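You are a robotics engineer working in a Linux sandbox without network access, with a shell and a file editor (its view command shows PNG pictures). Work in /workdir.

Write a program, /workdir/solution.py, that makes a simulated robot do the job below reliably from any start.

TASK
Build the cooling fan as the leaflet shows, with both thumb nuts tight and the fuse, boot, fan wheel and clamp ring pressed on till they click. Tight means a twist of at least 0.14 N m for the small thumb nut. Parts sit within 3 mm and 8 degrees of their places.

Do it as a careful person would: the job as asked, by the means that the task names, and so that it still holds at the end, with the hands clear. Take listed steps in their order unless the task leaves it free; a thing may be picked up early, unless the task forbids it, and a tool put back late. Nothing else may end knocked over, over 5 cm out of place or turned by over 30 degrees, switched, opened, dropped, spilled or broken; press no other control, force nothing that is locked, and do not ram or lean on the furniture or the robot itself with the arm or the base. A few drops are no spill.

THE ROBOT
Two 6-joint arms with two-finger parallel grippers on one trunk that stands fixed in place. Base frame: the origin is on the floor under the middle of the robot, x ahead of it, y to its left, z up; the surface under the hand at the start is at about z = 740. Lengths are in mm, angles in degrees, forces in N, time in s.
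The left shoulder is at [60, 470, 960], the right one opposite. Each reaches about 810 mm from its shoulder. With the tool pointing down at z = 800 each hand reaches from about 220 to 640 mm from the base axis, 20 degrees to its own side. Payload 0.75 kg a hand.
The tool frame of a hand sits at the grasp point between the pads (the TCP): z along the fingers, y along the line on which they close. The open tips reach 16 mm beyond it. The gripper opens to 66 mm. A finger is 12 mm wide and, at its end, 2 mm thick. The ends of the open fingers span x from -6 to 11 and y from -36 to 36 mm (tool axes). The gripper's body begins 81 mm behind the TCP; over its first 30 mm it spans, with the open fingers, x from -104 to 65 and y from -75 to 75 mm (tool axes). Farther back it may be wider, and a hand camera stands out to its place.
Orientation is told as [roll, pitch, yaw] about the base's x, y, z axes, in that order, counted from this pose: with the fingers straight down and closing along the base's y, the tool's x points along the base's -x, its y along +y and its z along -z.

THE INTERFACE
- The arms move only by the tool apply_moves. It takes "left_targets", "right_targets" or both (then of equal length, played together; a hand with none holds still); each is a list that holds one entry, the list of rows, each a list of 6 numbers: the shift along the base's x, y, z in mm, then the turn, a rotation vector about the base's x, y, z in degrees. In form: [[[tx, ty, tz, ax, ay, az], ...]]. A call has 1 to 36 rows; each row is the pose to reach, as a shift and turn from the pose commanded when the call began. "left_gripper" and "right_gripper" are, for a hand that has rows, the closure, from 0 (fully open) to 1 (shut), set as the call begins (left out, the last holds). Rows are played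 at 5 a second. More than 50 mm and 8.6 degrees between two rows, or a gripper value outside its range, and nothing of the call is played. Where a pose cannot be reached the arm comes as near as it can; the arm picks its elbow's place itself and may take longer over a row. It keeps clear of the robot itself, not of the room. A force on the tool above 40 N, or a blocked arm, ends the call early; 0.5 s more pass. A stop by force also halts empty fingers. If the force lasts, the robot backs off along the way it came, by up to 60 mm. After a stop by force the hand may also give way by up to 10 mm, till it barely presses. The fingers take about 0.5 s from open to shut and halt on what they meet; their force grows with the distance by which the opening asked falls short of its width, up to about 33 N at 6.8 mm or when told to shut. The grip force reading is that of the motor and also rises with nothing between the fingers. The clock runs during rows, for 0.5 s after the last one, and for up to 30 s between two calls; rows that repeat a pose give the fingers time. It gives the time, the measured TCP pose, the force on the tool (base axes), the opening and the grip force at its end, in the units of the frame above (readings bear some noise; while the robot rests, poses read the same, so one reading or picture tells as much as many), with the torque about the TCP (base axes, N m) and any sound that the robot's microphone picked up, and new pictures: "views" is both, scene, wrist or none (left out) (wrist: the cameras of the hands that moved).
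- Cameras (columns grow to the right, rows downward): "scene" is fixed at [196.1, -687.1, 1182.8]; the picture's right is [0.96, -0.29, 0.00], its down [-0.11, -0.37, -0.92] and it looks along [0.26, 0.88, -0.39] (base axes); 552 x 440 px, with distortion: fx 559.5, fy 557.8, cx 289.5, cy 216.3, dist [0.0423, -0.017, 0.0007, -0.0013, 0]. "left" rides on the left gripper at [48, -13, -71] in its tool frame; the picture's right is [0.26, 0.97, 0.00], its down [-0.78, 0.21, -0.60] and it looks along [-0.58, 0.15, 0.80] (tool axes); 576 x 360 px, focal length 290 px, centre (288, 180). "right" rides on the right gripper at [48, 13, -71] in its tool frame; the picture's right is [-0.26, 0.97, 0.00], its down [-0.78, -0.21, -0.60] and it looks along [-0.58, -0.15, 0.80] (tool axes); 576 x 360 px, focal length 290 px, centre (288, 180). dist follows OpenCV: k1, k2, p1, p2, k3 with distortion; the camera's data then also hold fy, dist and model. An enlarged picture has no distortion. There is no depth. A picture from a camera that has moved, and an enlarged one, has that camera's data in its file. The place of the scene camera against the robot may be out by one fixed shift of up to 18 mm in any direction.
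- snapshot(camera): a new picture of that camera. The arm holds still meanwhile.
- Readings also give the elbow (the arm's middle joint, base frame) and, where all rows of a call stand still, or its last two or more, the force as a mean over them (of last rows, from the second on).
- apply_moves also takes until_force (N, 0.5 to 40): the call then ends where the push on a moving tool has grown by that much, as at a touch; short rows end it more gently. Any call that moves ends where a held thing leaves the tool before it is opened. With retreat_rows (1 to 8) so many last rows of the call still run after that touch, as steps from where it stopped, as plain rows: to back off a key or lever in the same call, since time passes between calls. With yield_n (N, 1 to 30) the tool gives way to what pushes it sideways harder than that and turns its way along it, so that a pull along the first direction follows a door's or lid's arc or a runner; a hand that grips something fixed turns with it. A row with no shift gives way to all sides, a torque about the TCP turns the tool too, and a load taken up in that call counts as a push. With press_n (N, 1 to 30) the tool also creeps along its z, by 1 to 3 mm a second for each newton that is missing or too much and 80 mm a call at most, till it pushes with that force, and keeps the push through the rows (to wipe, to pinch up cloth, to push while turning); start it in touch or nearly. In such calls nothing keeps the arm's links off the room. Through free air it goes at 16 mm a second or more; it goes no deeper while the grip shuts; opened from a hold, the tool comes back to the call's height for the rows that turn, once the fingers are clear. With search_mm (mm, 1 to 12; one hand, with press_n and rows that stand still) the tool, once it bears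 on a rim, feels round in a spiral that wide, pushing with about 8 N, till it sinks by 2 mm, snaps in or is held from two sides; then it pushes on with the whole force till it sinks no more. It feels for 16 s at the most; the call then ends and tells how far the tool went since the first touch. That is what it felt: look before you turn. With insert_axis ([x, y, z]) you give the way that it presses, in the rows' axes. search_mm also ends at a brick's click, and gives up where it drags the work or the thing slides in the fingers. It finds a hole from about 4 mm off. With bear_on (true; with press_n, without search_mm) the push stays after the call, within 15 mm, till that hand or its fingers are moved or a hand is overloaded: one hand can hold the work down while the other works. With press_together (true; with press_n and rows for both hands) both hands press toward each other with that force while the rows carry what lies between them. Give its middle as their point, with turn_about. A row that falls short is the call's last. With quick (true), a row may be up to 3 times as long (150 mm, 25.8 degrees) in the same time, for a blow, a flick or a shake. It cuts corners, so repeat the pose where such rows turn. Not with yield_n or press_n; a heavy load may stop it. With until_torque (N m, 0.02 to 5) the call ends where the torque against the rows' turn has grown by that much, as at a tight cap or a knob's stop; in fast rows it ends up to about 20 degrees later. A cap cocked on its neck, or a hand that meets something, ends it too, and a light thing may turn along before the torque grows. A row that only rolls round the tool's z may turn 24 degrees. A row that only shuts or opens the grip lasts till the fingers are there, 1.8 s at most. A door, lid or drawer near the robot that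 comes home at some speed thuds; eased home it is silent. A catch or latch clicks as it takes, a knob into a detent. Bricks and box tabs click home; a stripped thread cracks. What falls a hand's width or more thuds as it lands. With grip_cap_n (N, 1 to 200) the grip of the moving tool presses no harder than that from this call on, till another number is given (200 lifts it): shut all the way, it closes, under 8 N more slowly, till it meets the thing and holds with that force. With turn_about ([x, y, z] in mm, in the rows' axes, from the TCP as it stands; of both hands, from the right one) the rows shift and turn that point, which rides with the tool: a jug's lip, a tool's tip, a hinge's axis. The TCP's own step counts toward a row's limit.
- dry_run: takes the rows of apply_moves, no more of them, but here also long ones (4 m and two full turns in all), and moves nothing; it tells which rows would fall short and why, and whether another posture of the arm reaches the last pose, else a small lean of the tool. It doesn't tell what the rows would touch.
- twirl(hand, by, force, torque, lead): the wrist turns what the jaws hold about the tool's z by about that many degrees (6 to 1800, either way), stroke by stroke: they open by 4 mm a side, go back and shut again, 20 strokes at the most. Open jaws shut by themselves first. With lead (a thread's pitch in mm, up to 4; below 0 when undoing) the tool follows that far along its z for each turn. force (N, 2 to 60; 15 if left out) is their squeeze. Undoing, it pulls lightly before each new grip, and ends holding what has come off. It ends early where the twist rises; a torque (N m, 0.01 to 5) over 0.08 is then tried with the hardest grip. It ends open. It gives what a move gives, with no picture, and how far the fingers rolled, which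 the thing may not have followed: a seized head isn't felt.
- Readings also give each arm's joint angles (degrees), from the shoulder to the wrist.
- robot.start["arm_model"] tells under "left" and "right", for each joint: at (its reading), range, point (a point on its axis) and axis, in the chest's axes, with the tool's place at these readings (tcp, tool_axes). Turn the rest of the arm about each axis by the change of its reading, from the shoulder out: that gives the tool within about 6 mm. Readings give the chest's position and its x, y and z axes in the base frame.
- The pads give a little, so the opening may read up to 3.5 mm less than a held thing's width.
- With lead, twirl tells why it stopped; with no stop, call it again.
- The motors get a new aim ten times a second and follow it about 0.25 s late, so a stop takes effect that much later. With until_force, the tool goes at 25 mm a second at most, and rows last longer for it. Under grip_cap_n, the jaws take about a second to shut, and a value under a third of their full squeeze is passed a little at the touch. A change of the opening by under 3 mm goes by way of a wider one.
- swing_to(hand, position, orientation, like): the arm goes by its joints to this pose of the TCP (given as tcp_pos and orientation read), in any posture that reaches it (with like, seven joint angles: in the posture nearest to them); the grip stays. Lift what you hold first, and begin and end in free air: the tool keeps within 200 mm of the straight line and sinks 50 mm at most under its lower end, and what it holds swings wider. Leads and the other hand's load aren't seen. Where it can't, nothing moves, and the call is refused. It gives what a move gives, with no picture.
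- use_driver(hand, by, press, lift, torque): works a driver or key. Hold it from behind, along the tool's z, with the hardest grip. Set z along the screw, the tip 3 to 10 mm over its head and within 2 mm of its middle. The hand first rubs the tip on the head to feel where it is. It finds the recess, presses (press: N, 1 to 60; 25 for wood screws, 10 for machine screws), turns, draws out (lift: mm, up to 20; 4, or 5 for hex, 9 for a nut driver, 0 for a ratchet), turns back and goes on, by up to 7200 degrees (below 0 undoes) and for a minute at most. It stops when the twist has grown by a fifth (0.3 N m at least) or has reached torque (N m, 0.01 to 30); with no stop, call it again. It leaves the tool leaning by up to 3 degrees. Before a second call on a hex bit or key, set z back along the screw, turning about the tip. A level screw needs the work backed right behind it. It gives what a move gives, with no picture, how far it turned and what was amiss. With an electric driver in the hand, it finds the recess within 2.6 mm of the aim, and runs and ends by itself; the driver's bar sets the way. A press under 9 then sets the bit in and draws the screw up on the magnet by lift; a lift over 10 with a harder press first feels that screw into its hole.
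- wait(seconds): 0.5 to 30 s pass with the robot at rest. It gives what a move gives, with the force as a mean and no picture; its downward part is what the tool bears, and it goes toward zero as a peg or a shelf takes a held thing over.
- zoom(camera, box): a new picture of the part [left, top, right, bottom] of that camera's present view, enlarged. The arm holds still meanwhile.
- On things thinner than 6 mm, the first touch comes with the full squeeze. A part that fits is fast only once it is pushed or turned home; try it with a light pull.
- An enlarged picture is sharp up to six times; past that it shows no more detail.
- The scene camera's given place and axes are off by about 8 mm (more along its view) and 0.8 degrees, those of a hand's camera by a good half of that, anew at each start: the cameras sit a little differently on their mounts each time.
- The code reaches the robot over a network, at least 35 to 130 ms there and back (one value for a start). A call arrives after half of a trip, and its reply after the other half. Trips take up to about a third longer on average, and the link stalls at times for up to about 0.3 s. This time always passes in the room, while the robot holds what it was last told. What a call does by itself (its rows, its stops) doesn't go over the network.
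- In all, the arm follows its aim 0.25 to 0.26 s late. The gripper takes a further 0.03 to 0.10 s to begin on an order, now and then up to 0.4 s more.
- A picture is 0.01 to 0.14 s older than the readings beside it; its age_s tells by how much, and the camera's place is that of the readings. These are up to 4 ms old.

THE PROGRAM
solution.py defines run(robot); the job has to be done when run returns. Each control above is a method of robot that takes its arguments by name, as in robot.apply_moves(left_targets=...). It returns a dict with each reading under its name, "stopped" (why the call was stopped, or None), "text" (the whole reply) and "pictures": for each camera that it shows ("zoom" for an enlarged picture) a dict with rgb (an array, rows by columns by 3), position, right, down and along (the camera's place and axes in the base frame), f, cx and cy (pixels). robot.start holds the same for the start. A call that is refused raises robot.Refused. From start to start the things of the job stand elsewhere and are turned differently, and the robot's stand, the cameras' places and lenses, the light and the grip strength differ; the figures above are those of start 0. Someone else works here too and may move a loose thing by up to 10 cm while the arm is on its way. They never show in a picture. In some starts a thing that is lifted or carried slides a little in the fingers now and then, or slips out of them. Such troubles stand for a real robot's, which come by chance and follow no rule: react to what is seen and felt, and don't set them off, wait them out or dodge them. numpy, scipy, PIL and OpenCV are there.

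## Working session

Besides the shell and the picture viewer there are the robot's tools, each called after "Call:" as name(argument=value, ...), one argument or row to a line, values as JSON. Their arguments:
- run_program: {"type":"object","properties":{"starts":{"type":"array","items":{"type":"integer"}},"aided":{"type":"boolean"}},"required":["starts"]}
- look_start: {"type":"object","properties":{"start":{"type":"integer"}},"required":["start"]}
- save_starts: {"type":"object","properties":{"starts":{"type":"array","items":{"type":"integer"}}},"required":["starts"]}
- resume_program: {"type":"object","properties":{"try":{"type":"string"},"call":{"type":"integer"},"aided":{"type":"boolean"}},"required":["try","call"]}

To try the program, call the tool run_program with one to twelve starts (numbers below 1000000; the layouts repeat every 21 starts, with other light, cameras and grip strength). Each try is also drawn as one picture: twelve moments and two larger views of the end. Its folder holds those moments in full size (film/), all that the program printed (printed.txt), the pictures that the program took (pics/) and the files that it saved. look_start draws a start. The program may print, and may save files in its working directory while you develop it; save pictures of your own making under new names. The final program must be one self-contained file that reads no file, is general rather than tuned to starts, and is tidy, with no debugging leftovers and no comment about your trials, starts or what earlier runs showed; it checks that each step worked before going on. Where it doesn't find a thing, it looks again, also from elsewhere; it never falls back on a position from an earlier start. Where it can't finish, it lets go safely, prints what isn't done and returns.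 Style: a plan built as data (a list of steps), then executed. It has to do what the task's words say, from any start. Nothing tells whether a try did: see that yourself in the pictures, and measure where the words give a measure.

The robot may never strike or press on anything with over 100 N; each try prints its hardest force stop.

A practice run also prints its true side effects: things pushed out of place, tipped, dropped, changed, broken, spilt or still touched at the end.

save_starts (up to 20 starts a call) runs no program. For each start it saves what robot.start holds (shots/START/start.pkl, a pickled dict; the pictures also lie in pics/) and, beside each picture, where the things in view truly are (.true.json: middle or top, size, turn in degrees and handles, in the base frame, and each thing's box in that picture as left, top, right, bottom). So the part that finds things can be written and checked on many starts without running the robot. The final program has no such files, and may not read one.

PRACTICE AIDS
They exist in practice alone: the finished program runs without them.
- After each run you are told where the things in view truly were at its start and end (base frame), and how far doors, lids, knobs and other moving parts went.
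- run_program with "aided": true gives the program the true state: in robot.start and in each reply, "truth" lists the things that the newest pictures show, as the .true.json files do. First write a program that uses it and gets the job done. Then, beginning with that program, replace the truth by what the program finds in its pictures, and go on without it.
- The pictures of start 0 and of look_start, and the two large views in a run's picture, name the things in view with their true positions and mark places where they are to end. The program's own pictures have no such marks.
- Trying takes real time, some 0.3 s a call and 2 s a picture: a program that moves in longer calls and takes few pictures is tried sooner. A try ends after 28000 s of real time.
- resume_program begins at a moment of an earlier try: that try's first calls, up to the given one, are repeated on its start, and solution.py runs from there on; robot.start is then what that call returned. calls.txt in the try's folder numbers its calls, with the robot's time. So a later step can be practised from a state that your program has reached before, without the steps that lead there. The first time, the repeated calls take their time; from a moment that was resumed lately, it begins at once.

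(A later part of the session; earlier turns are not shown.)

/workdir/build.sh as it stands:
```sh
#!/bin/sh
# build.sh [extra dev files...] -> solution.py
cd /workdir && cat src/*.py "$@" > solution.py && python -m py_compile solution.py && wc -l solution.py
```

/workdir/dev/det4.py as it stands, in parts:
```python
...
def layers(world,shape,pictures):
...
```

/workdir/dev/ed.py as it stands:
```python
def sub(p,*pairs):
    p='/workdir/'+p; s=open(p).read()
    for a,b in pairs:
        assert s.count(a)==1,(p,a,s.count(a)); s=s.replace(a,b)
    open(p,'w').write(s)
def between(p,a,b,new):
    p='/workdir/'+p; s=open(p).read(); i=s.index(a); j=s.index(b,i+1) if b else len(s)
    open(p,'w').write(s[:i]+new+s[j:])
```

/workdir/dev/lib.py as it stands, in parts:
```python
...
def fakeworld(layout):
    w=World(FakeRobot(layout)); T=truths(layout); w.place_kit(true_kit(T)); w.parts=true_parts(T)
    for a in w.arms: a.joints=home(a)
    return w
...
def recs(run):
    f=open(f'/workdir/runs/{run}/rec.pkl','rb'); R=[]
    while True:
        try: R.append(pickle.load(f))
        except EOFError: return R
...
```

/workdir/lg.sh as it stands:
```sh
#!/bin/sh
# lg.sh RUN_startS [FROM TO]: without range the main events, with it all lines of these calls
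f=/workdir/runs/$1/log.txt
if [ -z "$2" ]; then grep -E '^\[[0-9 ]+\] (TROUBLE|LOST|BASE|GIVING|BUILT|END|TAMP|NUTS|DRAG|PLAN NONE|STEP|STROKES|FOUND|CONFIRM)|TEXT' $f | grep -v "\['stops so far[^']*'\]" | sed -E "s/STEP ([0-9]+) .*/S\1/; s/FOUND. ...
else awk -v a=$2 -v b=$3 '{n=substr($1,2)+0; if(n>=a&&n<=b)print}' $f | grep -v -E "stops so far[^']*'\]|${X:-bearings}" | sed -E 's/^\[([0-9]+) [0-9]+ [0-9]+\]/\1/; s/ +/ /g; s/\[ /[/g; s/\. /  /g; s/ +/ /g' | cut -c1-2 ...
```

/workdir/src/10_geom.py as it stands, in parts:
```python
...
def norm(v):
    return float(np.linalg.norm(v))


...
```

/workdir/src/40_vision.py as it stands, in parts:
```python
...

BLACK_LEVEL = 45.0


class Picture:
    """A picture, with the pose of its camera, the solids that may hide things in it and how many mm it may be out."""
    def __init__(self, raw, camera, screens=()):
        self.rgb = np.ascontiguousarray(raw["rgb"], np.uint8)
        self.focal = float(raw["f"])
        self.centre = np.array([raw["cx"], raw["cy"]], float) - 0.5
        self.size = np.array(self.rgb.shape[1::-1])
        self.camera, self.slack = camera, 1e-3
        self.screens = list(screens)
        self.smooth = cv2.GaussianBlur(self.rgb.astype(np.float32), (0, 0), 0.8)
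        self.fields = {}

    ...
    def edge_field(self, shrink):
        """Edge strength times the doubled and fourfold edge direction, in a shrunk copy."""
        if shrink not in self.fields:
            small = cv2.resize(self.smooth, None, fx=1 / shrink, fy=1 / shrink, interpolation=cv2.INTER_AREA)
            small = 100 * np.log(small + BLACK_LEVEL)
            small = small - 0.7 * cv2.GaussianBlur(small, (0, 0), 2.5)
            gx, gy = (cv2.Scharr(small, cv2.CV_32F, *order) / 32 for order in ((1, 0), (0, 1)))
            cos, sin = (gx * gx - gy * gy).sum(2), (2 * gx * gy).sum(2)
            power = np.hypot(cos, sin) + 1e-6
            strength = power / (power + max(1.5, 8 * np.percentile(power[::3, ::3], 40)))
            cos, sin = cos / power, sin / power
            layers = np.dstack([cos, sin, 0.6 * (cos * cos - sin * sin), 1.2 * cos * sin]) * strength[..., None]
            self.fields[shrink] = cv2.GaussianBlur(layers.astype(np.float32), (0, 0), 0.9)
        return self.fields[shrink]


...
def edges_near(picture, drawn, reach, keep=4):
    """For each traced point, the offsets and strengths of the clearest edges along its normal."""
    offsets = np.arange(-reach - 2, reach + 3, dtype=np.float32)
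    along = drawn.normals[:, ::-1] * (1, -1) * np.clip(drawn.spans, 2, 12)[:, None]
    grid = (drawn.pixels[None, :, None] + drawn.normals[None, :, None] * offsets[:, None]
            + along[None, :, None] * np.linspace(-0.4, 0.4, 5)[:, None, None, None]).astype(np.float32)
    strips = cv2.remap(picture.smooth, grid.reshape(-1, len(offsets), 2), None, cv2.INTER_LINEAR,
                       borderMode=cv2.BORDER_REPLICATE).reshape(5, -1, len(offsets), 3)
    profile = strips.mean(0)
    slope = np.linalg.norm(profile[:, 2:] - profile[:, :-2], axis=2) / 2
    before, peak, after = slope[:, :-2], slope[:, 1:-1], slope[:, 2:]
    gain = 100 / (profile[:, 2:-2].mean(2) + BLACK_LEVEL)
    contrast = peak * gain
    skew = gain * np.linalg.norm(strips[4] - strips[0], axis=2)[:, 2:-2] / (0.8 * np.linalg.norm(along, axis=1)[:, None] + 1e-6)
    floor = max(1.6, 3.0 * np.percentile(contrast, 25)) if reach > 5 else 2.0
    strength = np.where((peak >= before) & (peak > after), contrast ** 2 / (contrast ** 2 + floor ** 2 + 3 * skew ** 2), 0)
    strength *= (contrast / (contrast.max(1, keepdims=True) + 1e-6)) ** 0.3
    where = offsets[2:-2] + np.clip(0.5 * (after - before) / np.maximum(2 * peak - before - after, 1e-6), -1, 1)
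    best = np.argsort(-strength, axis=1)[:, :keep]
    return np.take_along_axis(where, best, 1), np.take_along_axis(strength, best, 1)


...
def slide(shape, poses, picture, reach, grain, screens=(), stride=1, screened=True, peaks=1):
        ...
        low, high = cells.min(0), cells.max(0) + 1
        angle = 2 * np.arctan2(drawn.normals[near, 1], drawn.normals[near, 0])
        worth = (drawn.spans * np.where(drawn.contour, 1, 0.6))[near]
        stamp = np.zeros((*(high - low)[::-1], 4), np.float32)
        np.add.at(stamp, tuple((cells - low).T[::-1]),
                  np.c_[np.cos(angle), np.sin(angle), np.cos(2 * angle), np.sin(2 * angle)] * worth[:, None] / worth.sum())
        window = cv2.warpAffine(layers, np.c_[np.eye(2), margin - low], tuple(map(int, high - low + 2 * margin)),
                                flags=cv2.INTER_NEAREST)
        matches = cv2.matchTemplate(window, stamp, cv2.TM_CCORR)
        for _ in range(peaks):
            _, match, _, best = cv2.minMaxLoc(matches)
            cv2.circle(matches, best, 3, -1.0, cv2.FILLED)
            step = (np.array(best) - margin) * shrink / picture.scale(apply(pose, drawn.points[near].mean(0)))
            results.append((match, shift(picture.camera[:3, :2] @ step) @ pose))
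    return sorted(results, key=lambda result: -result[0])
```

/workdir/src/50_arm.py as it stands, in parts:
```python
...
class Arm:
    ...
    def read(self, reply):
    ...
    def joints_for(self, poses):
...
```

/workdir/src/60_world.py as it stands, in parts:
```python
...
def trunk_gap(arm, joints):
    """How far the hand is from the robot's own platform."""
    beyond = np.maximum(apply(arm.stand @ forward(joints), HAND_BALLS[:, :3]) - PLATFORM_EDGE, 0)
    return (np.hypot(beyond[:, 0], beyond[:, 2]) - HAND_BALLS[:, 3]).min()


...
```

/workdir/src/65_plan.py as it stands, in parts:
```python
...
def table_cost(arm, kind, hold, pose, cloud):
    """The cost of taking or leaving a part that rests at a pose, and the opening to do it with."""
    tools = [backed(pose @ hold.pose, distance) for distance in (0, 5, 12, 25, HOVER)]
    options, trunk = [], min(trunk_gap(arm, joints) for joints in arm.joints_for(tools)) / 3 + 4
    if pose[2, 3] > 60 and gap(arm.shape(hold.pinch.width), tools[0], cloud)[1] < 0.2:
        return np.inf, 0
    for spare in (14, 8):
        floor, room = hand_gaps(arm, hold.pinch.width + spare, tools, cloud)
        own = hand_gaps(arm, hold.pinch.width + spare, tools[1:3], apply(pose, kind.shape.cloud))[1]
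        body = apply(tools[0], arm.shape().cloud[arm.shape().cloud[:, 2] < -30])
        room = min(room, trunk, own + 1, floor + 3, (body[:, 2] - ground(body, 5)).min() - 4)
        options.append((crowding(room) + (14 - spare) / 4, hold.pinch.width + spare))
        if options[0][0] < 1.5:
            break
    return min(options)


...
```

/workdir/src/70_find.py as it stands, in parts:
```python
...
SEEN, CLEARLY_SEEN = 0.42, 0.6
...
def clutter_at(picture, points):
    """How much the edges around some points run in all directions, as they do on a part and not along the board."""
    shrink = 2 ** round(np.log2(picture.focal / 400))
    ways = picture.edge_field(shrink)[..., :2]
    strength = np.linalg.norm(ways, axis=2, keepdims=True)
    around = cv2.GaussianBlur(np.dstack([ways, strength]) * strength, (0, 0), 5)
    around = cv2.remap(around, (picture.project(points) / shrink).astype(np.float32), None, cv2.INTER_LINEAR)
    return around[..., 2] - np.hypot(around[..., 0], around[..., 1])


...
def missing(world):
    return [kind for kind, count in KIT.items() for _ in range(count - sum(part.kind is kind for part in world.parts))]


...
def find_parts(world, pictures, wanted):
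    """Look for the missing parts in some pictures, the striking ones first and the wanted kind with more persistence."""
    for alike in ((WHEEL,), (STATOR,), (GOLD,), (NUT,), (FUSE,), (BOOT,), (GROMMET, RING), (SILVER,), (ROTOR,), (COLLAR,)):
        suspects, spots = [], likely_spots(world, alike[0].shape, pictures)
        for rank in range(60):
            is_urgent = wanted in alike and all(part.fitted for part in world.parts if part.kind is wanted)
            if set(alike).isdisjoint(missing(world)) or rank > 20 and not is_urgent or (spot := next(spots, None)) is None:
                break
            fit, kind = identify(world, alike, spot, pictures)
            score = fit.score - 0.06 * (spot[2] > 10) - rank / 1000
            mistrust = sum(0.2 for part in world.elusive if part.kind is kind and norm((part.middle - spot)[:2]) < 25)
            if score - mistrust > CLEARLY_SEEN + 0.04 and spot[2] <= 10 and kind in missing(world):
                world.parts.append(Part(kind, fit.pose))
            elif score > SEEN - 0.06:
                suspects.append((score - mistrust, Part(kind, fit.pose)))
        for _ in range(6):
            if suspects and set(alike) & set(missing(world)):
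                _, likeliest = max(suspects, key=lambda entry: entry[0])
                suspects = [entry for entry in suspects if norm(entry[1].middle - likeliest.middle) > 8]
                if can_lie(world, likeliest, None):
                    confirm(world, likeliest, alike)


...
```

```bash
cd /workdir; X='bearings|wiggle|CHECKP|refit|edge' N=14 ./lg.sh 042_start17 682 710 | cut -c1-170; sed -n 183,335p src/60_world.py; cd dev; export OMP_NUM_THREADS=1; python - <<EOF
from lib import *
import glob
w=fakeworld(0)
for r in sorted(glob.glob('../runs/0[34]*/rec.pkl')):
    run=r.split('/')[2]
    try: R=recs(run)
    except Exception: continue
    if not R or not isinstance(R[0],dict) or 'q1' not in R[0]: continue
    g=[(trunk_gap(w.arms[r['arm']=='right'],np.array(r['path'][-1])),r['n'],r['arm'],np.round(r['path'][-1])) for r in R]
    m=min(g,key=lambda e:e[0])
    if m[0]<25: print(run,round(m[0]),m[1:])
    if run=='042_start17': print([(round(e[0]),*e[1:]) for e in g if e[1] in (690,704)])
EOF
```

```text
682 PLAN collar [-254 17 -7.] T1 left (0, 0, 5.7) az -71 lean 5 -> [-12 -0 56.] T0 az -45 lean 5 [-41 50 57 4 69 8.] 0.0 0.7s
683 travel left [-61 22 113 3 39 4.] True
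687 glide [-252.9 15.2 25.7] miss [-0.4 0.6 -1.2 0.4 0 0.1] F [-2 4 3.]
690 TEXT apply_moves ["left hand out of reach, approached as far as the arm can: row 4 (row 4: the arm would meet the robot's body; short by 4.0 mm and 0.0 degrees)"]
690 TROUBLE Stopped('the left arm was stopped: out of reach') ['carry_out', 'action', 'fit_part', 'pick', 'grasp', 'reach_down', 'glide', 'follow', 'send']
692 grip 33.0 -> 33.0 0.1 moved [-0.4 0.3 -0.2 0.1 0 -0 ]
693 glide [-254 15.4 28 ] miss [-0.2 0.7 -0.4 0 -0.1 -0.2] F [2 -3 -4.]
694 glide [-254.5 16.6 41.5] miss [-0.2 0.7 -0.6 0.2 0.1 0.3] F [1 -0 -5.]
696 PLAN collar [-254 17 -7.] T0 left (0, 0, 5.7) az -89 lean 5 -> [-12 -0 56.] T0 az -45 lean 5 [-41 50 57 4 69 8.] 0.0 0.6s
697 travel left [-61 23 113 1 40 35.] True
701 glide [-253.7 14.5 25.7] miss [-0.6 -0.1 0.1 0.1 0 -0.1] F [0 0 2.]
704 glide [-253.4 13.9 11.3] miss [-0.6 0 -0 -0.1 0.1 -0.1] F [-1 2 3.]
708 grip 0.0 -> 12.1 6.8 moved [-0.8 -0.9 0.3 -0.1 0.3 0.4]
709 grip 0.0 -> 11.6 33.3 moved [0.1 -0.2 0.1 -0 -0 -0.1]
    def track_base(self, arm, picture):
        """See in a wide picture whether the base has slid on the board. A small change is taken in only by a share."""
        known = Fit(np.eye(4), information=np.linalg.inv(arm.scene_doubt()))
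        board = self.sight(BOARD, [picture], known.pose, arm.scene_doubt(), [(self.fan, known.pose)])
        if board:
            known = fused(known, replace(board, information=(board.information - known.information) / 10))
        for mm, degrees, least in ((8, 2.9, 0.42), (40, 8, 0.55)):
            sliding = np.diag([mm, mm, 0, 0, 0, degrees]) ** 2
            doubt = np.linalg.inv(known.information) + sliding
            fan = self.sight(self.fan, [picture], known.pose, doubt)
            if fan and fan.score > least:
                step = sliding @ np.linalg.solve(doubt, difference(fan.pose, known.pose))
                has_slid = norm(step) > 4
                self.place_base(nudged(np.eye(4), step * (1 if has_slid else 0.25)) @ self.base)
                arm.other.forget(100 * has_slid)
                break


def gap(shape, pose, cloud):
    """How far a solid is from the ground and from some points."""
    own = apply(pose, shape.cloud)
    local = apply(inv(pose), cloud)
    near = local[np.linalg.norm(local - shape.middle, axis=1) < shape.radius + 20]
    return (own[:, 2] - ground(own, 1.0)).min(), min(shape.distance(near).min(initial=20.0), LEAFLET.distance(own).min() + 8)


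# ---------------------------------------------------------------------------
# Going through free air
# ---------------------------------------------------------------------------

PLATFORM_EDGE = np.array([180.0, 0.0, 820.0])


def home(arm):
    return np.array([-8 * arm.side, -25, 118, 0, 70, 0], float)


def joint_path(corners, stride):
    """Joint angles along the way through some corners, starting and ending slowly."""
    corners = np.array(corners)
    marks = np.r_[0, np.cumsum(np.linalg.norm(np.diff(corners, axis=0) * (9, 7, 6, 3.5, 5, 3.5), axis=1) + 1e-6)]
    share = np.linspace(0, 1, int(1.4 * marks[-1] / stride) + 4)[1:]
    eased = share - 0.7 * np.sin(2 * np.pi * share) / (2 * np.pi)
    return np.array([np.interp(eased * marks[-1], marks, angles) for angles in corners.T]).T


def raised(arm, joints, height):
    pose = arm.pose_at(joints)
    return np.clip(arm.joints_for(shift(0, 0, max(height - pose[2, 3], 0)) @ pose), JOINT_LOW, JOINT_HIGH)


def trunk_gap(arm, joints):
    """How far the hand is from the robot's own platform."""
    beyond = np.maximum(apply(arm.stand @ forward(joints), HAND_BALLS[:, :3]) - PLATFORM_EDGE, 0)
    return (np.hypot(beyond[:, 0], beyond[:, 2]) - HAND_BALLS[:, 3]).min()


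def room_at(arm, joints, width, cloud):
    pose = arm.pose_at(joints)
    load = gap(arm.part.shape, pose @ arm.held, cloud) if arm.part else ()
    return min(*gap(arm.shape(width), pose, cloud), *load, trunk_gap(arm, joints) + 12)


def clashes(arm, path):
    others = arm.other.balls()
    least = min(25, ball_gap(arm.balls(), others) - 2)
    return any(ball_gap(arm.balls(joints), others) < least for joints in path)


def route(world, arm, goal, width):
    """The corners of a way to some joint angles that is clear of the bench, and whether the other arm is in it."""
    cloud, start, ways = world.obstacles()[::3], arm.joints, []
    ends = [(arm.pose_at(joints)[:3, 3], room_at(arm, joints, width, cloud)) for joints in (start, goal)]
    for height, back in ((-99, 0), (90, 0), (135, 0), (175, 0), (135, 0.4), (220, 0), (200, 0.6), (260, 1.0)):
        up, down = raised(arm, start, height), raised(arm, goal, height)
        between = [joints + back * (home(arm) - joints) * (0, 1, 1, 0, 0.5, 0) for joints in np.linspace(up, down, 6)[[1, 4]]]
        corners, short = [start, up, *between, down, goal], 0
        path = joint_path(corners, 26)
        for joints in path:
            wanted = min(18, *[room - 2 + 0.3 * norm(arm.pose_at(joints)[:2, 3] - end[:2]) for end, room in ends])
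            short = max(short, wanted - room_at(arm, joints, width, cloud))
            if short > 10:
                break
        else:
            clash = clashes(arm, path)
            ways.append((short + 0.5 * clash, corners, clash))
            if ways[-1][0] == 0:
                break
    if not ways:
        raise Trouble(f"the {arm.name} arm has no free way")
    return min(ways, key=lambda way: way[0])[1:]


def way_out(world, arm, plight):
    """Joint angles that lead, clear of the bench, as far out of a plight as can be. That is a function of the joint angles."""
    cloud, path = world.obstacles()[::3], [arm.joints]
    room, margin = min(room_at(arm, arm.joints, arm.width, cloud) - 1, 14), min(joint_margin(arm.joints), 0)
    steps = np.array(list(itertools.product((0, -2, 2), (0,) if arm.is_overloaded else (0, -2, 2), (0, -3, 3), [0], (0, -4, 4), [0])))
    while (left := plight(path[-1])) > 0 and len(path) < 40:
        for joints in sorted(path[-1] + steps, key=plight):
            if (plight(joints) < left and joint_margin(joints) >= margin and room_at(arm, joints, arm.width, cloud) > room
                    and not clashes(arm, [joints])):
                path.append(joints)
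                break
        else:
            break
    return path


def make_way(world, arm):
    """Send an arm home. If the arms are too close for that, they first edge apart."""
    for mover in (arm, arm.other, arm):
        if travel(world, arm, home(arm), insist=False):
            return
        path = way_out(world, mover, lambda joints: 120 - ball_gap(mover.balls(joints), mover.other.balls()))
        mover.follow(joint_path([mover.joints, *path], 30))
    raise Trouble("the arms are in each other's way", 2)


def take_in(world, arm):
    """Bring a load that is too far out for the shoulder nearer, by the elbow and the wrist at first."""
    path = way_out(world, arm, lambda joints: arm.drag(joints)[0][1] - MOST_SAG)
    arm.follow(joint_path([*path, path[-1] + 0.2 * (home(arm) - path[-1]) * (0, 1, 1, 0, 0, 0)], 25))


def travel(world, arm, goal, width=None, insist=True):
    """Go to some joint angles. If the other arm is in the way it is sent home, or else nothing moves."""
    if joint_margin(goal) < -3:
        raise Trouble(f"the {arm.name} arm can't reach that far")
    if arm.drag(arm.joints)[0][1] > MOST_SAG + 0.05:
        take_in(world, arm)
    corners, clash = route(world, arm, goal, max(arm.width, width or 0))
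    if clash:
        if not insist:
            return False
        make_way(world, arm.other)
        corners, _ = route(world, arm, goal, max(arm.width, width or 0))
    arm.follow(joint_path(corners, 45 if arm.part else 105), width, quick=not arm.part)
    return True


def approach(world, arm, tools, width=None):
    """Go to the first of the tool poses of some work, with the other arm clear of all of them."""
    joints = arm.joints_for(tools)
    if min(ball_gap(arm.balls(each), arm.other.balls()) for each in joints) < 38:
        make_way(world, arm.other)
    travel(world, arm, joints[0], width)
034_start4 4 (1200, 'right', array([ 60.,  33., 113., -26.,  58., 151.]))
035_start9 -1 (506, 'right', array([ 52.,  21., 139., -86.,  43., -39.]))
036_start1 7 (424, 'right', array([ 72.,  28., 113., -62.,  41., 117.]))
036_start11 23 (975, 'right', array([ 68.,  53.,  71., -47.,  52., -84.]))
038_start2 13 (694, 'right', array([ 69.,  39., 101., -64.,  18.,  84.]))
038_start32 1 (724, 'right', array([ 61.,  28., 121., -46.,  59., -36.]))
039_start14 9 (411, 'left', array([-71.,  42.,  83.,  23.,  60.,  65.]))
039_start16 -1 (1225, 'right', array([ 51.,  31., 122.,  80.,  32., -76.]))
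040_start15 1 (858, 'right', array([ 72.,  47.,  84., -67.,  56., -62.]))
041_start18 8 (446, 'left', array([-42.,  18., 146., 116.,  36.,  23.]))
042_start1 -12 (977, 'right', array([ 74.,  55.,  83., -83.,  57., 130.]))
042_start17 0 (704, 'left', array([-61.,  29., 113.,   1.,  34.,  36.]))
[(0, 704, 'left', array([-61.,  29., 113.,   1.,  34.,  36.]))]
```

```bash
cd /workdir; for s in 5 17 20 1; do stat -c '%w | %y %n' runs/042_start$s/log.txt; ls -l --time-style=full-iso runs/042_start$s/survey*.pkl | head -1; tail -1 runs/042_start$s/log.txt; done; python - <<'EOF'
exec(open('/workdir/dev/ed.py').read())
sub('src/65_plan.py',('arm.joints_for(tools)) / 3 + 4','arm.joints_for(tools)) / 4 + 3'))
EOF
df -h /workdir | tail -1; du -sh runs; free -m; nproc
cd dev; export OMP_NUM_THREADS=1; python conf1.py | tail -1; (timeout 560 python det1.py 041_start18 & timeout 560 python det1.py 042_start20; wait)
```

```text
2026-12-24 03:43:21.311059424 +0000 | 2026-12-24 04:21:43.291331469 +0000 runs/042_start5/log.txt
-rw-r--r-- 1 agent agent 7273896 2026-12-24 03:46:17.743051500 +0000 runs/042_start5/survey130.pkl
[1125 1435 2302] END sim 1898 pic 211 cpu 172
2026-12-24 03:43:26.439059193 +0000 | 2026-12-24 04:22:33.671151807 +0000 runs/042_start17/log.txt
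-rw-r--r-- 1 agent agent 7122382 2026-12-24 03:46:19.983162708 +0000 runs/042_start17/survey130.pkl
[1372 1566 2347] END sim 1786 pic 283 cpu 257
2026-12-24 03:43:26.303059200 +0000 | 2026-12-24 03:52:56.451033595 +0000 runs/042_start20/log.txt
-rw-r--r-- 1 agent agent 5349941 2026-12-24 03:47:25.789807031 +0000 runs/042_start20/survey156.pkl
[437 454 570] END sim 323 pic 106 cpu 113
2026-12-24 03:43:24.979059259 +0000 | 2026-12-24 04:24:47.839937811 +0000 runs/042_start1/log.txt
-rw-r--r-- 1 agent agent 5697261 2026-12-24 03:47:25.726508368 +0000 runs/042_start1/survey154.pkl
[1328 1650 2483] END sim 2018 pic 208 cpu 232
/dev/vda        252G  7.1G   75G   9% /
5.3G	runs
               total        used        free      shared  buff/cache   available
Mem:            3984         346        3474          13         421        3638
Swap:              0           0           0
2
0.6721398738827494
  confirm collar [47. 10. 17.]
041_start18 52s lo 0.62 collar hi 0.72 collar[47. 10. 17.] | MISS collar [-193. -152.   -8.] 0.62; FALSE collar [47. 10. 17.]
  confirm silver bracket [-118.  -21.    5.]
042_start20 52s lo 0.64 silver bracket hi 0.65 grommet['clamp ring'] | 
```

```bash
cd /workdir; python - <<'EOF'
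exec(open('/workdir/dev/ed.py').read())
sub('src/70_find.py',('''            mistrust = sum(0.2 for part in world.elusive if part.kind is kind and norm((part.middle - spot)[:2]) < 25)
            if score - mistrust > CLEARLY_SEEN + 0.04 and spot[2] <= 10 and kind in missing(world):
''','''            mistrust = 0.2 * (on_fan + sum(part.kind is kind and norm((part.middle - spot)[:2]) < 25 for part in world.elusive))
            if score - mistrust > CLEARLY_SEEN + 0.04 and kind in missing(world):
'''),('''            score = fit.score - 0.06 * (spot[2] > 10) - rank / 1000
''','''            on_fan = int(spot[2] > 10)
            score = fit.score - 0.06 * on_fan - rank / 1000
'''))
EOF
sed -n 84,134p src/70_find.py
cd dev; export OMP_NUM_THREADS=1; python - <<EOF
import sys,resource,runpy
sys.argv=['det1.py','041_start18']
runpy.run_path('det1.py'); print(resource.getrusage(0).ru_maxrss/1024,'MB')
EOF
cd ..; ./build.sh; python -c "
import resource,solution; print(resource.getrusage(0).ru_maxrss/1024,'MB')"
```

```text
SEEN, CLEARLY_SEEN = 0.42, 0.6


def get_ready(world, _):
    for arm in world.arms:
        arm.swing_to(home(arm))
    find_kit(world)
    for arm in world.arms:
        calibrate(world, arm)
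    return True


def bench_cells(world, step, height=7.0):
    """Points over the ground, all over the stretch of bench where parts may lie, and which are in the open."""
    x, y = np.meshgrid(np.arange(-370, 160, step), np.arange(-470, 471, step), indexing="ij")
    cells = np.dstack([x, y, x * 0.0])
    cells[..., 2] = world.floor(cells.reshape(-1, 3)).reshape(x.shape) + height
    return cells, (apply(inv(world.robot_base), cells)[..., 0] > 215) & (LEAFLET.distance(cells) > 6)


def outlooks(world, wanted, count, distance):
    """Arms and tool poses from which some points are seen best, each from as many sides as can be."""
    spacing, cloud = max(np.ptp(wanted, axis=0)) / 9 + 20, world.obstacles()[::10]
    foci = np.unique((wanted / spacing).round() * spacing * (1, 1, 0), axis=0)
    posts = [(arm, facing(arm, focus, swerve, slope, distance)) for arm in world.arms for focus in foci
             for swerve, slope in ((0, 72), (0, 56), (0, 40), (-40, 50), (40, 50))]
    posts = [(arm, tool) for arm, tool in posts if joint_margin(joints := arm.joints_for(tool)) > 10
             and trunk_gap(arm, joints) > 30 and room_at(arm, joints, FULL_WIDTH, cloud) > 19]
    if not posts:
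        return outlooks(world, wanted, count, distance + 40) if distance < 500 else []
    views = [arm.view_from(tool, FULL_WIDTH) for arm, tool in posts]
    sharpness = np.array([view.shows(wanted, [(world.fan, np.eye(4))]) * view.holds(view.project(wanted), 12)
                          * np.minimum(1.1 * distance / np.linalg.norm(wanted - view.eye, axis=1), 1) ** 2 for view in views])
    need, chosen = np.ones(len(wanted)), []
    for _ in range(count):
        chosen.append(int(np.argmax(sharpness @ need)))
        need *= 1 - 0.7 * sharpness[chosen[-1]]
        sharpness *= [[0.6 if norm(view.eye - views[chosen[-1]].eye) < 90 else 1] for view in views]
    return sorted((posts[index] for index in chosen), key=lambda post: (post[0].side, post[0].side * post[1][1, 3]))


def overlook(world, wanted, count, distance):
    pictures = []
    for arm, tool in outlooks(world, wanted, count, distance):
        travel(world, arm, arm.joints_for(tool), FULL_WIDTH)
        world.pause()
        pictures.append(arm.mosaic(world.look((arm, None, 0))[0]))
    return pictures


def clutter_at(picture, points):
  confirm collar [-194. -152.   -8.]
041_start18 65s lo 0.62 collar hi 0.72 collar[47. 10. 17.] | 
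709.5625 MB
2798 solution.py
83.921875 MB
```

```bash
cd /workdir; grep -n "smooth\|edge_field" src/*.py | cut -c1-140; python - <<'EOF'
exec(open('/workdir/dev/ed.py').read())
sub('src/40_vision.py',
('''BLACK_LEVEL = 45.0
''','''BLACK_LEVEL = 45.0
# Smoothed pictures and edge fields are kept as whole numbers of this step, to save memory.
GRAIN = np.float32(1 / 120)
'''),
('''cv2.GaussianBlur(self.rgb.astype(np.float32), (0, 0), 0.8)''','''cv2.GaussianBlur(self.rgb / GRAIN, (0, 0), 0.8).astype(np.uint16)'''),
('''interpolation=cv2.INTER_AREA)
            small = 100''','''interpolation=cv2.INTER_AREA) * GRAIN
            small = 100'''),
('''cv2.GaussianBlur(layers.astype(np.float32), (0, 0), 0.9)''','''cv2.GaussianBlur(layers / GRAIN, (0, 0), 0.9).round().astype(np.int8)'''),
('''.reshape(5, -1, len(offsets), 3)
''','''.reshape(5, -1, len(offsets), 3) * GRAIN
'''),
('''cv2.matchTemplate(window, stamp''','''cv2.matchTemplate(window * GRAIN, stamp'''))
sub('src/70_find.py',('picture.edge_field(shrink)[..., :2]','picture.edge_field(shrink)[..., :2] * GRAIN'))
EOF
sed -i 's/\bGRAIN\b/QUANTUM/g' src/*.py
cd dev; export OMP_NUM_THREADS=1; python conf1.py | tail -1;  python - <<EOF
import sys,resource,runpy
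sys.argv=['det1.py','041_start18']
runpy.run_path('det1.py'); print(resource.getrusage(0).ru_maxrss/1024,'MB')
EOF
```

```text
src/40_vision.py:18:        self.smooth = cv2.GaussianBlur(self.rgb.astype(np.float32), (0, 0), 0.8)
src/40_vision.py:56:    def edge_field(self, shrink):
src/40_vision.py:59:            small = cv2.resize(self.smooth, None, fx=1 / shrink, fy=1 / shrink, interpolation=cv2.INTER_AREA)
src/40_vision.py:102:    strips = cv2.remap(picture.smooth, grid.reshape(-1, len(offsets), 2), None, cv2.INTER_LINEAR,
src/40_vision.py:212:    layers = picture.edge_field(shrink)
src/70_find.py:137:    ways = picture.edge_field(shrink)[..., :2]
0.6720730843649412
  confirm collar [-194. -152.   -8.]
041_start18 54s lo 0.61 collar hi 0.72 collar[47. 10. 17.] | 
472.296875 MB
```

Call:
run_program(
  starts=[20,0,19,7,8,10,12,13],
  aided=true,
)

```text
start 20: the program ran to its end; ended at 1595 s after 1353 calls; force stops 0; side effects: none; picture: runs/043_start20/film.png
truly, at the start (base frame, mm): rubber grommet middle [515.0, 136.0, 757.0], turned -22.0 degrees; rubber grommet middle [387.0, 147.0, 745.0], turned -91.0 degrees; silver bearing bracket middle [444.0, -61.0, 758.0], turned -78.0 degrees; motor stator middle [374.0, 270.0, 758.0], turned -112.0 degrees; motor rotor middle [506.0, -161.0, 793.0], turned 24.0 degrees; nylon collar middle [591.0, 65.0, 756.0], turned -157.0 degrees; gold bearing bracket middle [366.0, -139.0, 750.0], turned 166.0 degrees; small thumb nut middle [362.0, -185.0, 749.0], turned 85.0 degrees; small thumb nut middle [360.0, 0.0, 749.0], turned -52.0 degrees; red thermal fuse middle [554.0, -208.0, 760.0], turned -90.0 degrees; blue terminal boot middle [407.0, -238.0, 748.0], turned -97.0 degrees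; fan wheel middle [600.0, -316.0, 772.0], turned 12.0 degrees; clamp ring middle [401.0, -181.0, 749.0], turned -96.0 degrees; fan bracket middle [562.0, -40.0, 794.0], turned -90.0 degrees; fan job board middle [555.0, -40.0, 752.0], turned -90.0 degrees
truly, at the end (base frame, mm): rubber grommet middle [516.0, -12.0, 775.0], turned 8.0 degrees; rubber grommet middle [519.0, -77.0, 775.0], turned 133.0 degrees; silver bearing bracket middle [517.0, -45.0, 786.0], turned -88.0 degrees; motor stator middle [534.0, -44.0, 803.0], turned -88.0 degrees; motor rotor middle [517.0, -45.0, 823.0], turned -15.0 degrees; nylon collar middle [517.0, -45.0, 813.0], turned -133.0 degrees; gold bearing bracket middle [517.0, -45.0, 818.0], turned 92.0 degrees; small thumb nut middle [519.0, -76.0, 835.0], turned 28.0 degrees; small thumb nut middle [516.0, -13.0, 835.0], turned -92.0 degrees; red thermal fuse middle [555.0, -32.0, 824.0], turned -85.0 degrees; blue terminal boot middle [556.0, -54.0, 824.0], turned -84.0 degrees; fan wheel middle [517.0, -45.0, 863.0], turned 65.0 degrees; clamp ring middle [517.0, -44.0, 879.0], turned 168.0 degrees; fan bracket middle [529.0, -44.0, 794.0], turned -88.0 degrees; fan job board middle [555.0, -40.0, 752.0], turned -90.0 degrees
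built

start 0: the program ran to its end; ended at 1487 s after 1188 calls; force stops 0; side effects: none; picture: runs/043_start0/film.png
truly, at the start (base frame, mm): rubber grommet middle [341.0, 375.0, 745.0], turned -12.0 degrees; rubber grommet middle [273.0, 372.0, 745.0], turned -56.0 degrees; silver bearing bracket middle [404.0, 267.0, 758.0], turned -134.0 degrees; motor stator middle [570.0, 418.0, 765.0], turned -119.0 degrees; motor rotor middle [619.0, 202.0, 793.0], turned 175.0 degrees; nylon collar middle [487.0, 434.0, 744.0], turned 128.0 degrees; gold bearing bracket middle [406.0, 97.0, 762.0], turned 75.0 degrees; small thumb nut middle [326.0, -149.0, 749.0], turned -47.0 degrees; small thumb nut middle [587.0, -55.0, 761.0], turned -121.0 degrees; red thermal fuse middle [404.0, -228.0, 748.0], turned -15.0 degrees; blue terminal boot middle [613.0, 32.0, 760.0], turned 100.0 degrees; fan wheel middle [511.0, -193.0, 761.0], turned -176.0 degrees; clamp ring middle [300.0, -5.0, 744.0], turned 11.0 degrees; fan bracket middle [512.0, 110.0, 794.0], turned -90.0 degrees; fan job board middle [505.0, 110.0, 752.0], turned -90.0 degrees; fan leaflet middle [753.0, 138.0, 873.0], turned -90.0 degrees
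truly, at the end (base frame, mm): rubber grommet middle [500.0, 78.0, 775.0], turned -31.0 degrees; silver bearing bracket middle [500.0, 110.0, 786.0], turned 90.0 degrees; motor stator middle [517.0, 110.0, 803.0], turned -90.0 degrees; motor rotor middle [501.0, 110.0, 823.0], turned 162.0 degrees; gold bearing bracket middle [500.0, 110.0, 818.0], turned 89.0 degrees; small thumb nut middle [500.0, 78.0, 835.0], turned -34.0 degrees; small thumb nut middle [501.0, 142.0, 835.0], turned -133.0 degrees; red thermal fuse middle [538.0, 121.0, 824.0], turned 91.0 degrees; blue terminal boot middle [538.0, 99.0, 824.0], turned 87.0 degrees; fan wheel middle [500.0, 109.0, 862.0], turned -82.0 degrees; clamp ring middle [500.0, 109.0, 879.0], turned 26.0 degrees; fan bracket middle [512.0, 110.0, 794.0], turned -90.0 degrees; fan job board middle [505.0, 110.0, 752.0], turned -90.0 degrees
built

start 19: the program ran to its end; ended at 1491 s after 1244 calls; force stops 0; side effects: none; picture: runs/043_start19/film.png
truly, at the start (base frame, mm): rubber grommet middle [426.0, 349.0, 745.0], turned -114.0 degrees; rubber grommet middle [325.0, 14.0, 745.0], turned -163.0 degrees; silver bearing bracket middle [496.0, 234.0, 758.0], turned 27.0 degrees; motor stator middle [512.0, 363.0, 762.0], turned -45.0 degrees; motor rotor middle [446.0, -87.0, 793.0], turned -14.0 degrees; nylon collar middle [319.0, 272.0, 744.0], turned 123.0 degrees; gold bearing bracket middle [514.0, -245.0, 750.0], turned 4.0 degrees; small thumb nut middle [425.0, -200.0, 761.0], turned -174.0 degrees; small thumb nut middle [663.0, 62.0, 761.0], turned -38.0 degrees; red thermal fuse middle [403.0, 19.0, 748.0], turned 64.0 degrees; blue terminal boot middle [566.0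, -61.0, 760.0], turned 143.0 degrees; fan wheel middle [355.0, -83.0, 760.0], turned -86.0 degrees; clamp ring middle [569.0, 188.0, 756.0], turned 81.0 degrees; fan bracket middle [562.0, 60.0, 794.0], turned -90.0 degrees; fan job board middle [555.0, 60.0, 752.0], turned -90.0 degrees
truly, at the end (base frame, mm): rubber grommet middle [527.0, 45.0, 775.0], turned -54.0 degrees; rubber grommet middle [526.0, 109.0, 775.0], turned -129.0 degrees; silver bearing bracket middle [526.0, 76.0, 786.0], turned 91.0 degrees; motor stator middle [543.0, 78.0, 803.0], turned -88.0 degrees; motor rotor middle [526.0, 77.0, 823.0], turned 2.0 degrees; nylon collar middle [526.0, 76.0, 813.0], turned -98.0 degrees; gold bearing bracket middle [526.0, 77.0, 818.0], turned 91.0 degrees; small thumb nut middle [527.0, 45.0, 835.0], turned 81.0 degrees; small thumb nut middle [525.0, 109.0, 835.0], turned -36.0 degrees; red thermal fuse middle [563.0, 89.0, 824.0], turned 85.0 degrees; blue terminal boot middle [564.0, 67.0, 824.0], turned -93.0 degrees; fan wheel middle [526.0, 77.0, 863.0], turned -78.0 degrees; clamp ring middle [526.0, 77.0, 879.0], turned 113.0 degrees; fan bracket middle [538.0, 77.0, 794.0], turned -89.0 degrees; fan job board middle [555.0, 60.0, 752.0], turned -90.0 degrees
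truly, parts that move: second window handle turns from 0 (shut) to 90 (open) degrees: 0 at the start, 0 to 0 on the way, 0 at the end
built

start 7: the program ran to its end; ended at 1542 s after 1193 calls; force stops 0; side effects: none; picture: runs/043_start7/film.png
truly, at the start (base frame, mm): rubber grommet middle [442.0, 192.0, 757.0], turned 92.0 degrees; rubber grommet middle [485.0, 141.0, 757.0], turned 31.0 degrees; silver bearing bracket middle [605.0, 312.0, 754.0], turned 108.0 degrees; motor stator middle [399.0, 78.0, 762.0], turned 74.0 degrees; motor rotor middle [606.0, 220.0, 793.0], turned 97.0 degrees; nylon collar middle [333.0, -55.0, 744.0], turned -137.0 degrees; gold bearing bracket middle [436.0, -190.0, 762.0], turned 88.0 degrees; small thumb nut middle [507.0, -265.0, 761.0], turned 131.0 degrees; small thumb nut middle [477.0, -135.0, 761.0], turned -178.0 degrees; red thermal fuse middle [434.0, -267.0, 760.0], turned -176.0 degrees; blue terminal boot middle [579.0, -90.0, 760.0], turned -24.0 degrees; fan wheel middle [645.0, -252.0, 772.0], turned -126.0 degrees; clamp ring middle [320.0, 14.0, 744.0], turned 105.0 degrees; fan bracket middle [562.0, 10.0, 794.0], turned -90.0 degrees; fan job board middle [555.0, 10.0, 752.0], turned -90.0 degrees
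truly, at the end (base frame, mm): rubber grommet middle [542.0, -15.0, 775.0], turned -148.0 degrees; rubber grommet middle [537.0, 49.0, 775.0], turned 5.0 degrees; silver bearing bracket middle [540.0, 17.0, 786.0], turned 95.0 degrees; motor stator middle [556.0, 19.0, 803.0], turned -85.0 degrees; motor rotor middle [539.0, 17.0, 823.0], turned 79.0 degrees; nylon collar middle [540.0, 17.0, 813.0], turned -74.0 degrees; gold bearing bracket middle [540.0, 17.0, 818.0], turned 94.0 degrees; small thumb nut middle [542.0, -15.0, 835.0], turned 39.0 degrees; small thumb nut middle [537.0, 49.0, 835.0], turned 55.0 degrees; red thermal fuse middle [576.0, 31.0, 824.0], turned -85.0 degrees; blue terminal boot middle [578.0, 9.0, 825.0], turned -89.0 degrees; fan wheel middle [539.0, 17.0, 862.0], turned -152.0 degrees; clamp ring middle [539.0, 17.0, 879.0], turned 79.0 degrees; fan bracket middle [552.0, 18.0, 794.0], turned -85.0 degrees; fan job board middle [555.0, 10.0, 752.0], turned -90.0 degrees
built

start 8: the program ran to its end; ended at 1495 s after 1173 calls; force stops 0; side effects: none; picture: runs/043_start8/film.png
truly, at the start (base frame, mm): rubber grommet middle [407.0, -23.0, 757.0], turned -171.0 degrees; rubber grommet middle [619.0, 18.0, 757.0], turned -3.0 degrees; silver bearing bracket middle [371.0, 253.0, 758.0], turned -92.0 degrees; motor stator middle [489.0, 211.0, 770.0], turned -122.0 degrees; motor rotor middle [327.0, 123.0, 781.0], turned 159.0 degrees; nylon collar middle [308.0, 72.0, 744.0], turned 127.0 degrees; gold bearing bracket middle [324.0, 6.0, 750.0], turned -163.0 degrees; small thumb nut middle [396.0, 14.0, 761.0], turned -88.0 degrees; small thumb nut middle [337.0, -208.0, 749.0], turned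 99.0 degrees; red thermal fuse middle [351.0, -124.0, 748.0], turned -12.0 degrees; blue terminal boot middle [430.0, -310.0, 748.0], turned -54.0 degrees; fan wheel middle [609.0, -244.0, 772.0], turned -84.0 degrees; clamp ring middle [398.0, -235.0, 756.0], turned -24.0 degrees; fan bracket middle [512.0, 10.0, 794.0], turned -90.0 degrees; fan job board middle [505.0, 10.0, 752.0], turned -90.0 degrees
truly, at the end (base frame, mm): rubber grommet middle [501.0, 42.0, 775.0], turned -132.0 degrees; rubber grommet middle [500.0, -22.0, 775.0], turned 2.0 degrees; silver bearing bracket middle [500.0, 10.0, 786.0], turned 90.0 degrees; motor stator middle [517.0, 10.0, 803.0], turned -90.0 degrees; motor rotor middle [500.0, 10.0, 823.0], turned -172.0 degrees; nylon collar middle [500.0, 10.0, 813.0], turned 66.0 degrees; gold bearing bracket middle [500.0, 10.0, 818.0], turned 90.0 degrees; small thumb nut middle [500.0, 42.0, 835.0], turned -106.0 degrees; small thumb nut middle [500.0, -22.0, 835.0], turned 126.0 degrees; red thermal fuse middle [538.0, 21.0, 825.0], turned -88.0 degrees; blue terminal boot middle [538.0, -1.0, 824.0], turned -91.0 degrees; fan wheel middle [500.0, 10.0, 863.0], turned -82.0 degrees; clamp ring middle [500.0, 10.0, 879.0], turned 49.0 degrees; fan bracket middle [512.0, 10.0, 794.0], turned -90.0 degrees; fan job board middle [505.0, 10.0, 752.0], turned -90.0 degrees
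built

start 10: the program ran to its end; ended at 1436 s after 1153 calls; force stops 0; side effects: none; picture: runs/043_start10/film.png
truly, at the start (base frame, mm): rubber grommet middle [295.0, -35.0, 745.0], turned -123.0 degrees; rubber grommet middle [464.0, 370.0, 745.0], turned 11.0 degrees; silver bearing bracket middle [331.0, 268.0, 752.0], turned -175.0 degrees; motor stator middle [474.0, 215.0, 770.0], turned -89.0 degrees; motor rotor middle [404.0, 316.0, 781.0], turned -127.0 degrees; nylon collar middle [557.0, 352.0, 744.0], turned 140.0 degrees; gold bearing bracket middle [404.0, -4.0, 762.0], turned 110.0 degrees; small thumb nut middle [615.0, 16.0, 761.0], turned 83.0 degrees; small thumb nut middle [444.0, -266.0, 761.0], turned -60.0 degrees; red thermal fuse middle [403.0, -137.0, 760.0], turned 88.0 degrees; blue terminal boot middle [346.0, -273.0, 748.0], turned 39.0 degrees; fan wheel middle [570.0, -190.0, 772.0], turned -90.0 degrees; clamp ring middle [405.0, 115.0, 756.0], turned -161.0 degrees; fan bracket middle [512.0, 10.0, 794.0], turned -90.0 degrees; fan job board middle [505.0, 10.0, 752.0], turned -90.0 degrees; fan leaflet middle [765.0, 150.0, 873.0], turned -90.0 degrees
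truly, at the end (base frame, mm): rubber grommet middle [491.0, 54.0, 775.0], turned -95.0 degrees; rubber grommet middle [492.0, -10.0, 775.0], turned -80.0 degrees; silver bearing bracket middle [492.0, 22.0, 786.0], turned -89.0 degrees; motor stator middle [509.0, 23.0, 803.0], turned -88.0 degrees; motor rotor middle [492.0, 22.0, 823.0], turned -98.0 degrees; nylon collar middle [492.0, 22.0, 813.0], turned 118.0 degrees; gold bearing bracket middle [492.0, 22.0, 818.0], turned 91.0 degrees; small thumb nut middle [491.0, 54.0, 835.0], turned -26.0 degrees; small thumb nut middle [492.0, -10.0, 835.0], turned -97.0 degrees; red thermal fuse middle [529.0, 35.0, 824.0], turned 91.0 degrees; blue terminal boot middle [530.0, 13.0, 824.0], turned -89.0 degrees; fan wheel middle [492.0, 22.0, 863.0], turned -80.0 degrees; clamp ring middle [492.0, 22.0, 879.0], turned -125.0 degrees; fan bracket middle [504.0, 22.0, 794.0], turned -89.0 degrees; fan job board middle [505.0, 10.0, 752.0], turned -90.0 degrees
truly, parts that move: second window handle turns from 0 (shut) to 90 (open) degrees: 0 at the start, 0 to 0 on the way, 0 at the end
built

start 12: the program ran to its end; ended at 1431 s after 1171 calls; force stops 0; side effects: none; picture: runs/043_start12/film.png
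truly, at the start (base frame, mm): rubber grommet middle [373.0, 172.0, 757.0], turned -76.0 degrees; rubber grommet middle [629.0, 206.0, 757.0], turned -29.0 degrees; silver bearing bracket middle [402.0, 312.0, 758.0], turned 76.0 degrees; motor stator middle [488.0, 361.0, 761.0], turned 90.0 degrees; motor rotor middle [510.0, -95.0, 793.0], turned -14.0 degrees; nylon collar middle [593.0, 383.0, 744.0], turned -156.0 degrees; gold bearing bracket middle [376.0, -169.0, 762.0], turned 89.0 degrees; small thumb nut middle [611.0, 48.0, 761.0], turned -24.0 degrees; small thumb nut middle [452.0, 178.0, 761.0], turned 71.0 degrees; red thermal fuse middle [412.0, -31.0, 760.0], turned -106.0 degrees; blue terminal boot middle [448.0, -275.0, 748.0], turned -77.0 degrees; fan wheel middle [570.0, -207.0, 772.0], turned 166.0 degrees; clamp ring middle [578.0, -71.0, 756.0], turned -173.0 degrees; fan bracket middle [512.0, 60.0, 794.0], turned -90.0 degrees; fan job board middle [505.0, 60.0, 752.0], turned -90.0 degrees; fan leaflet middle [767.0, 122.0, 873.0], turned -86.0 degrees
truly, at the end (base frame, mm): rubber grommet middle [500.0, 91.0, 775.0], turned -54.0 degrees; rubber grommet middle [500.0, 27.0, 775.0], turned -48.0 degrees; silver bearing bracket middle [500.0, 59.0, 786.0], turned -90.0 degrees; motor stator middle [516.0, 60.0, 803.0], turned -90.0 degrees; motor rotor middle [500.0, 59.0, 823.0], turned -24.0 degrees; nylon collar middle [500.0, 60.0, 813.0], turned 160.0 degrees; gold bearing bracket middle [500.0, 60.0, 818.0], turned -91.0 degrees; small thumb nut middle [500.0, 28.0, 835.0], turned -25.0 degrees; small thumb nut middle [500.0, 92.0, 835.0], turned 31.0 degrees; red thermal fuse middle [537.0, 70.0, 824.0], turned -95.0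 degrees; blue terminal boot middle [537.0, 48.0, 824.0], turned 88.0 degrees; fan wheel middle [500.0, 60.0, 863.0], turned 137.0 degrees; clamp ring middle [500.0, 59.0, 879.0], turned -147.0 degrees; fan bracket middle [512.0, 60.0, 794.0], turned -90.0 degrees; fan job board middle [505.0, 60.0, 752.0], turned -90.0 degrees
truly, parts that move: second window handle turns from 0 (shut) to 90 (open) degrees: 0 at the start, 0 to 0 on the way, 0 at the end
built

start 13: the program ran to its end; ended at 1456 s after 1144 calls; force stops 0; side effects: none; picture: runs/043_start13/film.png
truly, at the start (base frame, mm): rubber grommet middle [407.0, 337.0, 757.0], turned 22.0 degrees; rubber grommet middle [615.0, 115.0, 757.0], turned -112.0 degrees; silver bearing bracket middle [334.0, 86.0, 753.0], turned 160.0 degrees; motor stator middle [595.0, 359.0, 762.0], turned -11.0 degrees; motor rotor middle [513.0, 289.0, 793.0], turned 166.0 degrees; nylon collar middle [614.0, 67.0, 756.0], turned 171.0 degrees; gold bearing bracket middle [423.0, -72.0, 762.0], turned -179.0 degrees; small thumb nut middle [371.0, 233.0, 761.0], turned -14.0 degrees; small thumb nut middle [392.0, 154.0, 761.0], turned 43.0 degrees; red thermal fuse middle [395.0, 11.0, 760.0], turned -154.0 degrees; blue terminal boot middle [527.0, -45.0, 760.0], turned 174.0 degrees; fan wheel middle [434.0, -167.0, 772.0], turned 73.0 degrees; clamp ring middle [315.0, 0.0, 744.0], turned 82.0 degrees; fan bracket middle [512.0, 60.0, 794.0], turned -90.0 degrees; fan job board middle [505.0, 60.0, 752.0], turned -90.0 degrees
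truly, at the end (base frame, mm): rubber grommet middle [499.0, 27.0, 775.0], turned -43.0 degrees; silver bearing bracket middle [500.0, 59.0, 786.0], turned -91.0 degrees; motor stator middle [517.0, 59.0, 803.0], turned -91.0 degrees; motor rotor middle [500.0, 60.0, 823.0], turned 140.0 degrees; nylon collar middle [500.0, 59.0, 813.0], turned -168.0 degrees; gold bearing bracket middle [500.0, 60.0, 818.0], turned -90.0 degrees; small thumb nut middle [499.0, 28.0, 835.0], turned -13.0 degrees; small thumb nut middle [500.0, 92.0, 835.0], turned 20.0 degrees; red thermal fuse middle [538.0, 70.0, 824.0], turned -95.0 degrees; blue terminal boot middle [538.0, 48.0, 824.0], turned -94.0 degrees; fan wheel middle [500.0, 59.0, 863.0], turned -15.0 degrees; clamp ring middle [500.0, 60.0, 879.0], turned 106.0 degrees; fan bracket middle [512.0, 60.0, 794.0], turned -91.0 degrees; fan job board middle [505.0, 60.0, 752.0], turned -90.0 degrees
truly, parts that move: second window handle turns from 0 (shut) to 90 (open) degrees: 0 at the start, 0 to 0 on the way, 0 at the end
built
```

```bash
cd /workdir; sort -k2 -n /tmp/mem.log | tail -1; for s in 20 0 19 7 8 10 12 13; do echo "== $s $(stat -c '%w' runs/043_start$s/log.txt | cut -c12-19) snaps $(grep -c snap runs/043_start$s/log.txt)"; N=120 ./lg.sh 043_start$s | tr '|' '\n' | grep -v " S[0-9]*$\|NUTS\|STROKES\|snap\|MISSING \[\]\|DRAG over.*None\|BUILT" | cut -c1-130 | paste -sd'|'; done
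```

```text
04:46:25 2864 1119 9.93
== 20 04:41:40 snaps 5
193 LOST grommet [-175.  188.   -7.]|193 ("the grommet isn't where it was") ['fit_part', 'pick', 'grasp', 'look', 'keep_in_sight']|356 DRAG over 16 left [-28.   8.   0.] base [0.9 0.2] 0.2|370 BASE MOVED [-17.1  12.4] 10.2|371 DRAG over 10 right [-19. -16.   0.] base [-17.1  12.4] 10.2|385 BASE MOVED [-30.8  -5.2] 2.5|447 ('the stator has slid in the fingers') ['fit_part', 'arrive', 'make_sure']|451 ['stopped in row 15 (right hand): the held thing left the tool; the commanded pose is now the measured one']|451 ('the right arm was stopped: stopped in row 15 (right hand): the held thing left the tool; the commanded pose is now the measu|452 LOST stator [ -83. -146.  139.]|513 ('the fingers missed the stator') ['fit_part', 'pick', 'grasp']|577 LOST rotor [ -56. -121.   41.]|577 ("the rotor isn't where it was") ['fit_part', 'pick', 'grasp', 'look', 'keep_in_sight']|1315 ['heard: pop']|1323 TAMP right az 39 lean 25|1353 END sim 1786 pic 211 cpu 232|
== 0 04:42:11 snaps 4
138 CONFIRM stator [ 60. 309.  14.] True 0.63 stator|146 CONFIRM rotor [107.  92.  40.] True 0.66 rotor|154 CONFIRM collar [130. 138.   7.] False 0.00 collar|162 CONFIRM collar [-23. 326.  -7.] True 0.75 collar|1188 END sim 1583 pic 190 cpu 248|
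== 19 04:41:39 snaps 4
139 CONFIRM thumb nut [-137. -261.   10.] True 0.69 thumb nut|315 DRAG over 27 left [-23.  18.   0.] base [ 0.5 -0. ] -0.0|349 DRAG over 27 left [-23.  18.   0.] base [ 0.5 -0. ] -0.0|1244 END sim 1662 pic 174 cpu 224|
== 7 04:42:05 snaps 4
138 CONFIRM thumb nut [ -56. -276.   10.] True 0.63 thumb nut|146 CONFIRM collar [-229.  -65.   -8.] True 0.73 collar|319 DRAG over 16 left [-15.   8.   0.] base [0.9 0.4] 0.0|333 BASE MOVED [-8.1  8.6] 4.5|926 BASE MOVED [-12.6   8. ] 4.7|1193 END sim 1758 pic 183 cpu 221|
== 8 04:41:41 snaps 4
138 CONFIRM collar [-204.   62.   -6.] True 0.69 collar|332 ['stopped in row 3 (left hand): the held thing left the tool; the commanded pose is now the measured one']|332 ('the left arm was stopped: stopped in row 3 (left hand): the held thing left the tool; the commanded pose is now the measured|333 LOST stator [-16. 200.  40.]|1173 END sim 1706 pic 195 cpu 208|
== 10 04:42:10 snaps 4
138 CONFIRM gold bracket [-108.  -14.   10.] True 0.65 gold bracket|323 DRAG over 9 left [-8. 15.  0.] base [0.7 0. ] -0.1|358 DRAG over 9 left [-8. 15.  0.] base [0.7 0. ] -0.1|679 BASE MOVED [-14.   14.1] 1.1|771 BASE MOVED [-7.2 13.1] 1.4|941 BASE MOVED [-11.4  13.9] 1.3|941 BASE MOVED [-7.5 12.2] 1.5|1153 END sim 1639 pic 176 cpu 215|
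== 12 04:41:40 snaps 5
139 CONFIRM gold bracket [-137. -229.   10.] True 0.71 gold bracket|147 CONFIRM collar [ 82. 324.  -8.] True 0.62 collar|463 ('the collar lies otherwise than it seemed') ['fit_part', 'pick', 'grasp', 'look']|1137 ['heard: pop']|1144 TAMP left az -40 lean 20|1158 ['stopped in row 1 (left hand): the held thing left the tool; the commanded pose is now the measured one']|1158 ('the left arm was stopped: stopped in row 1 (left hand): the held thing left the tool; the commanded pose is now the measure|1171 END sim 1692 pic 164 cpu 228|
== 13 04:42:07 snaps 4
1144 END sim 1711 pic 178 cpu 185|
```

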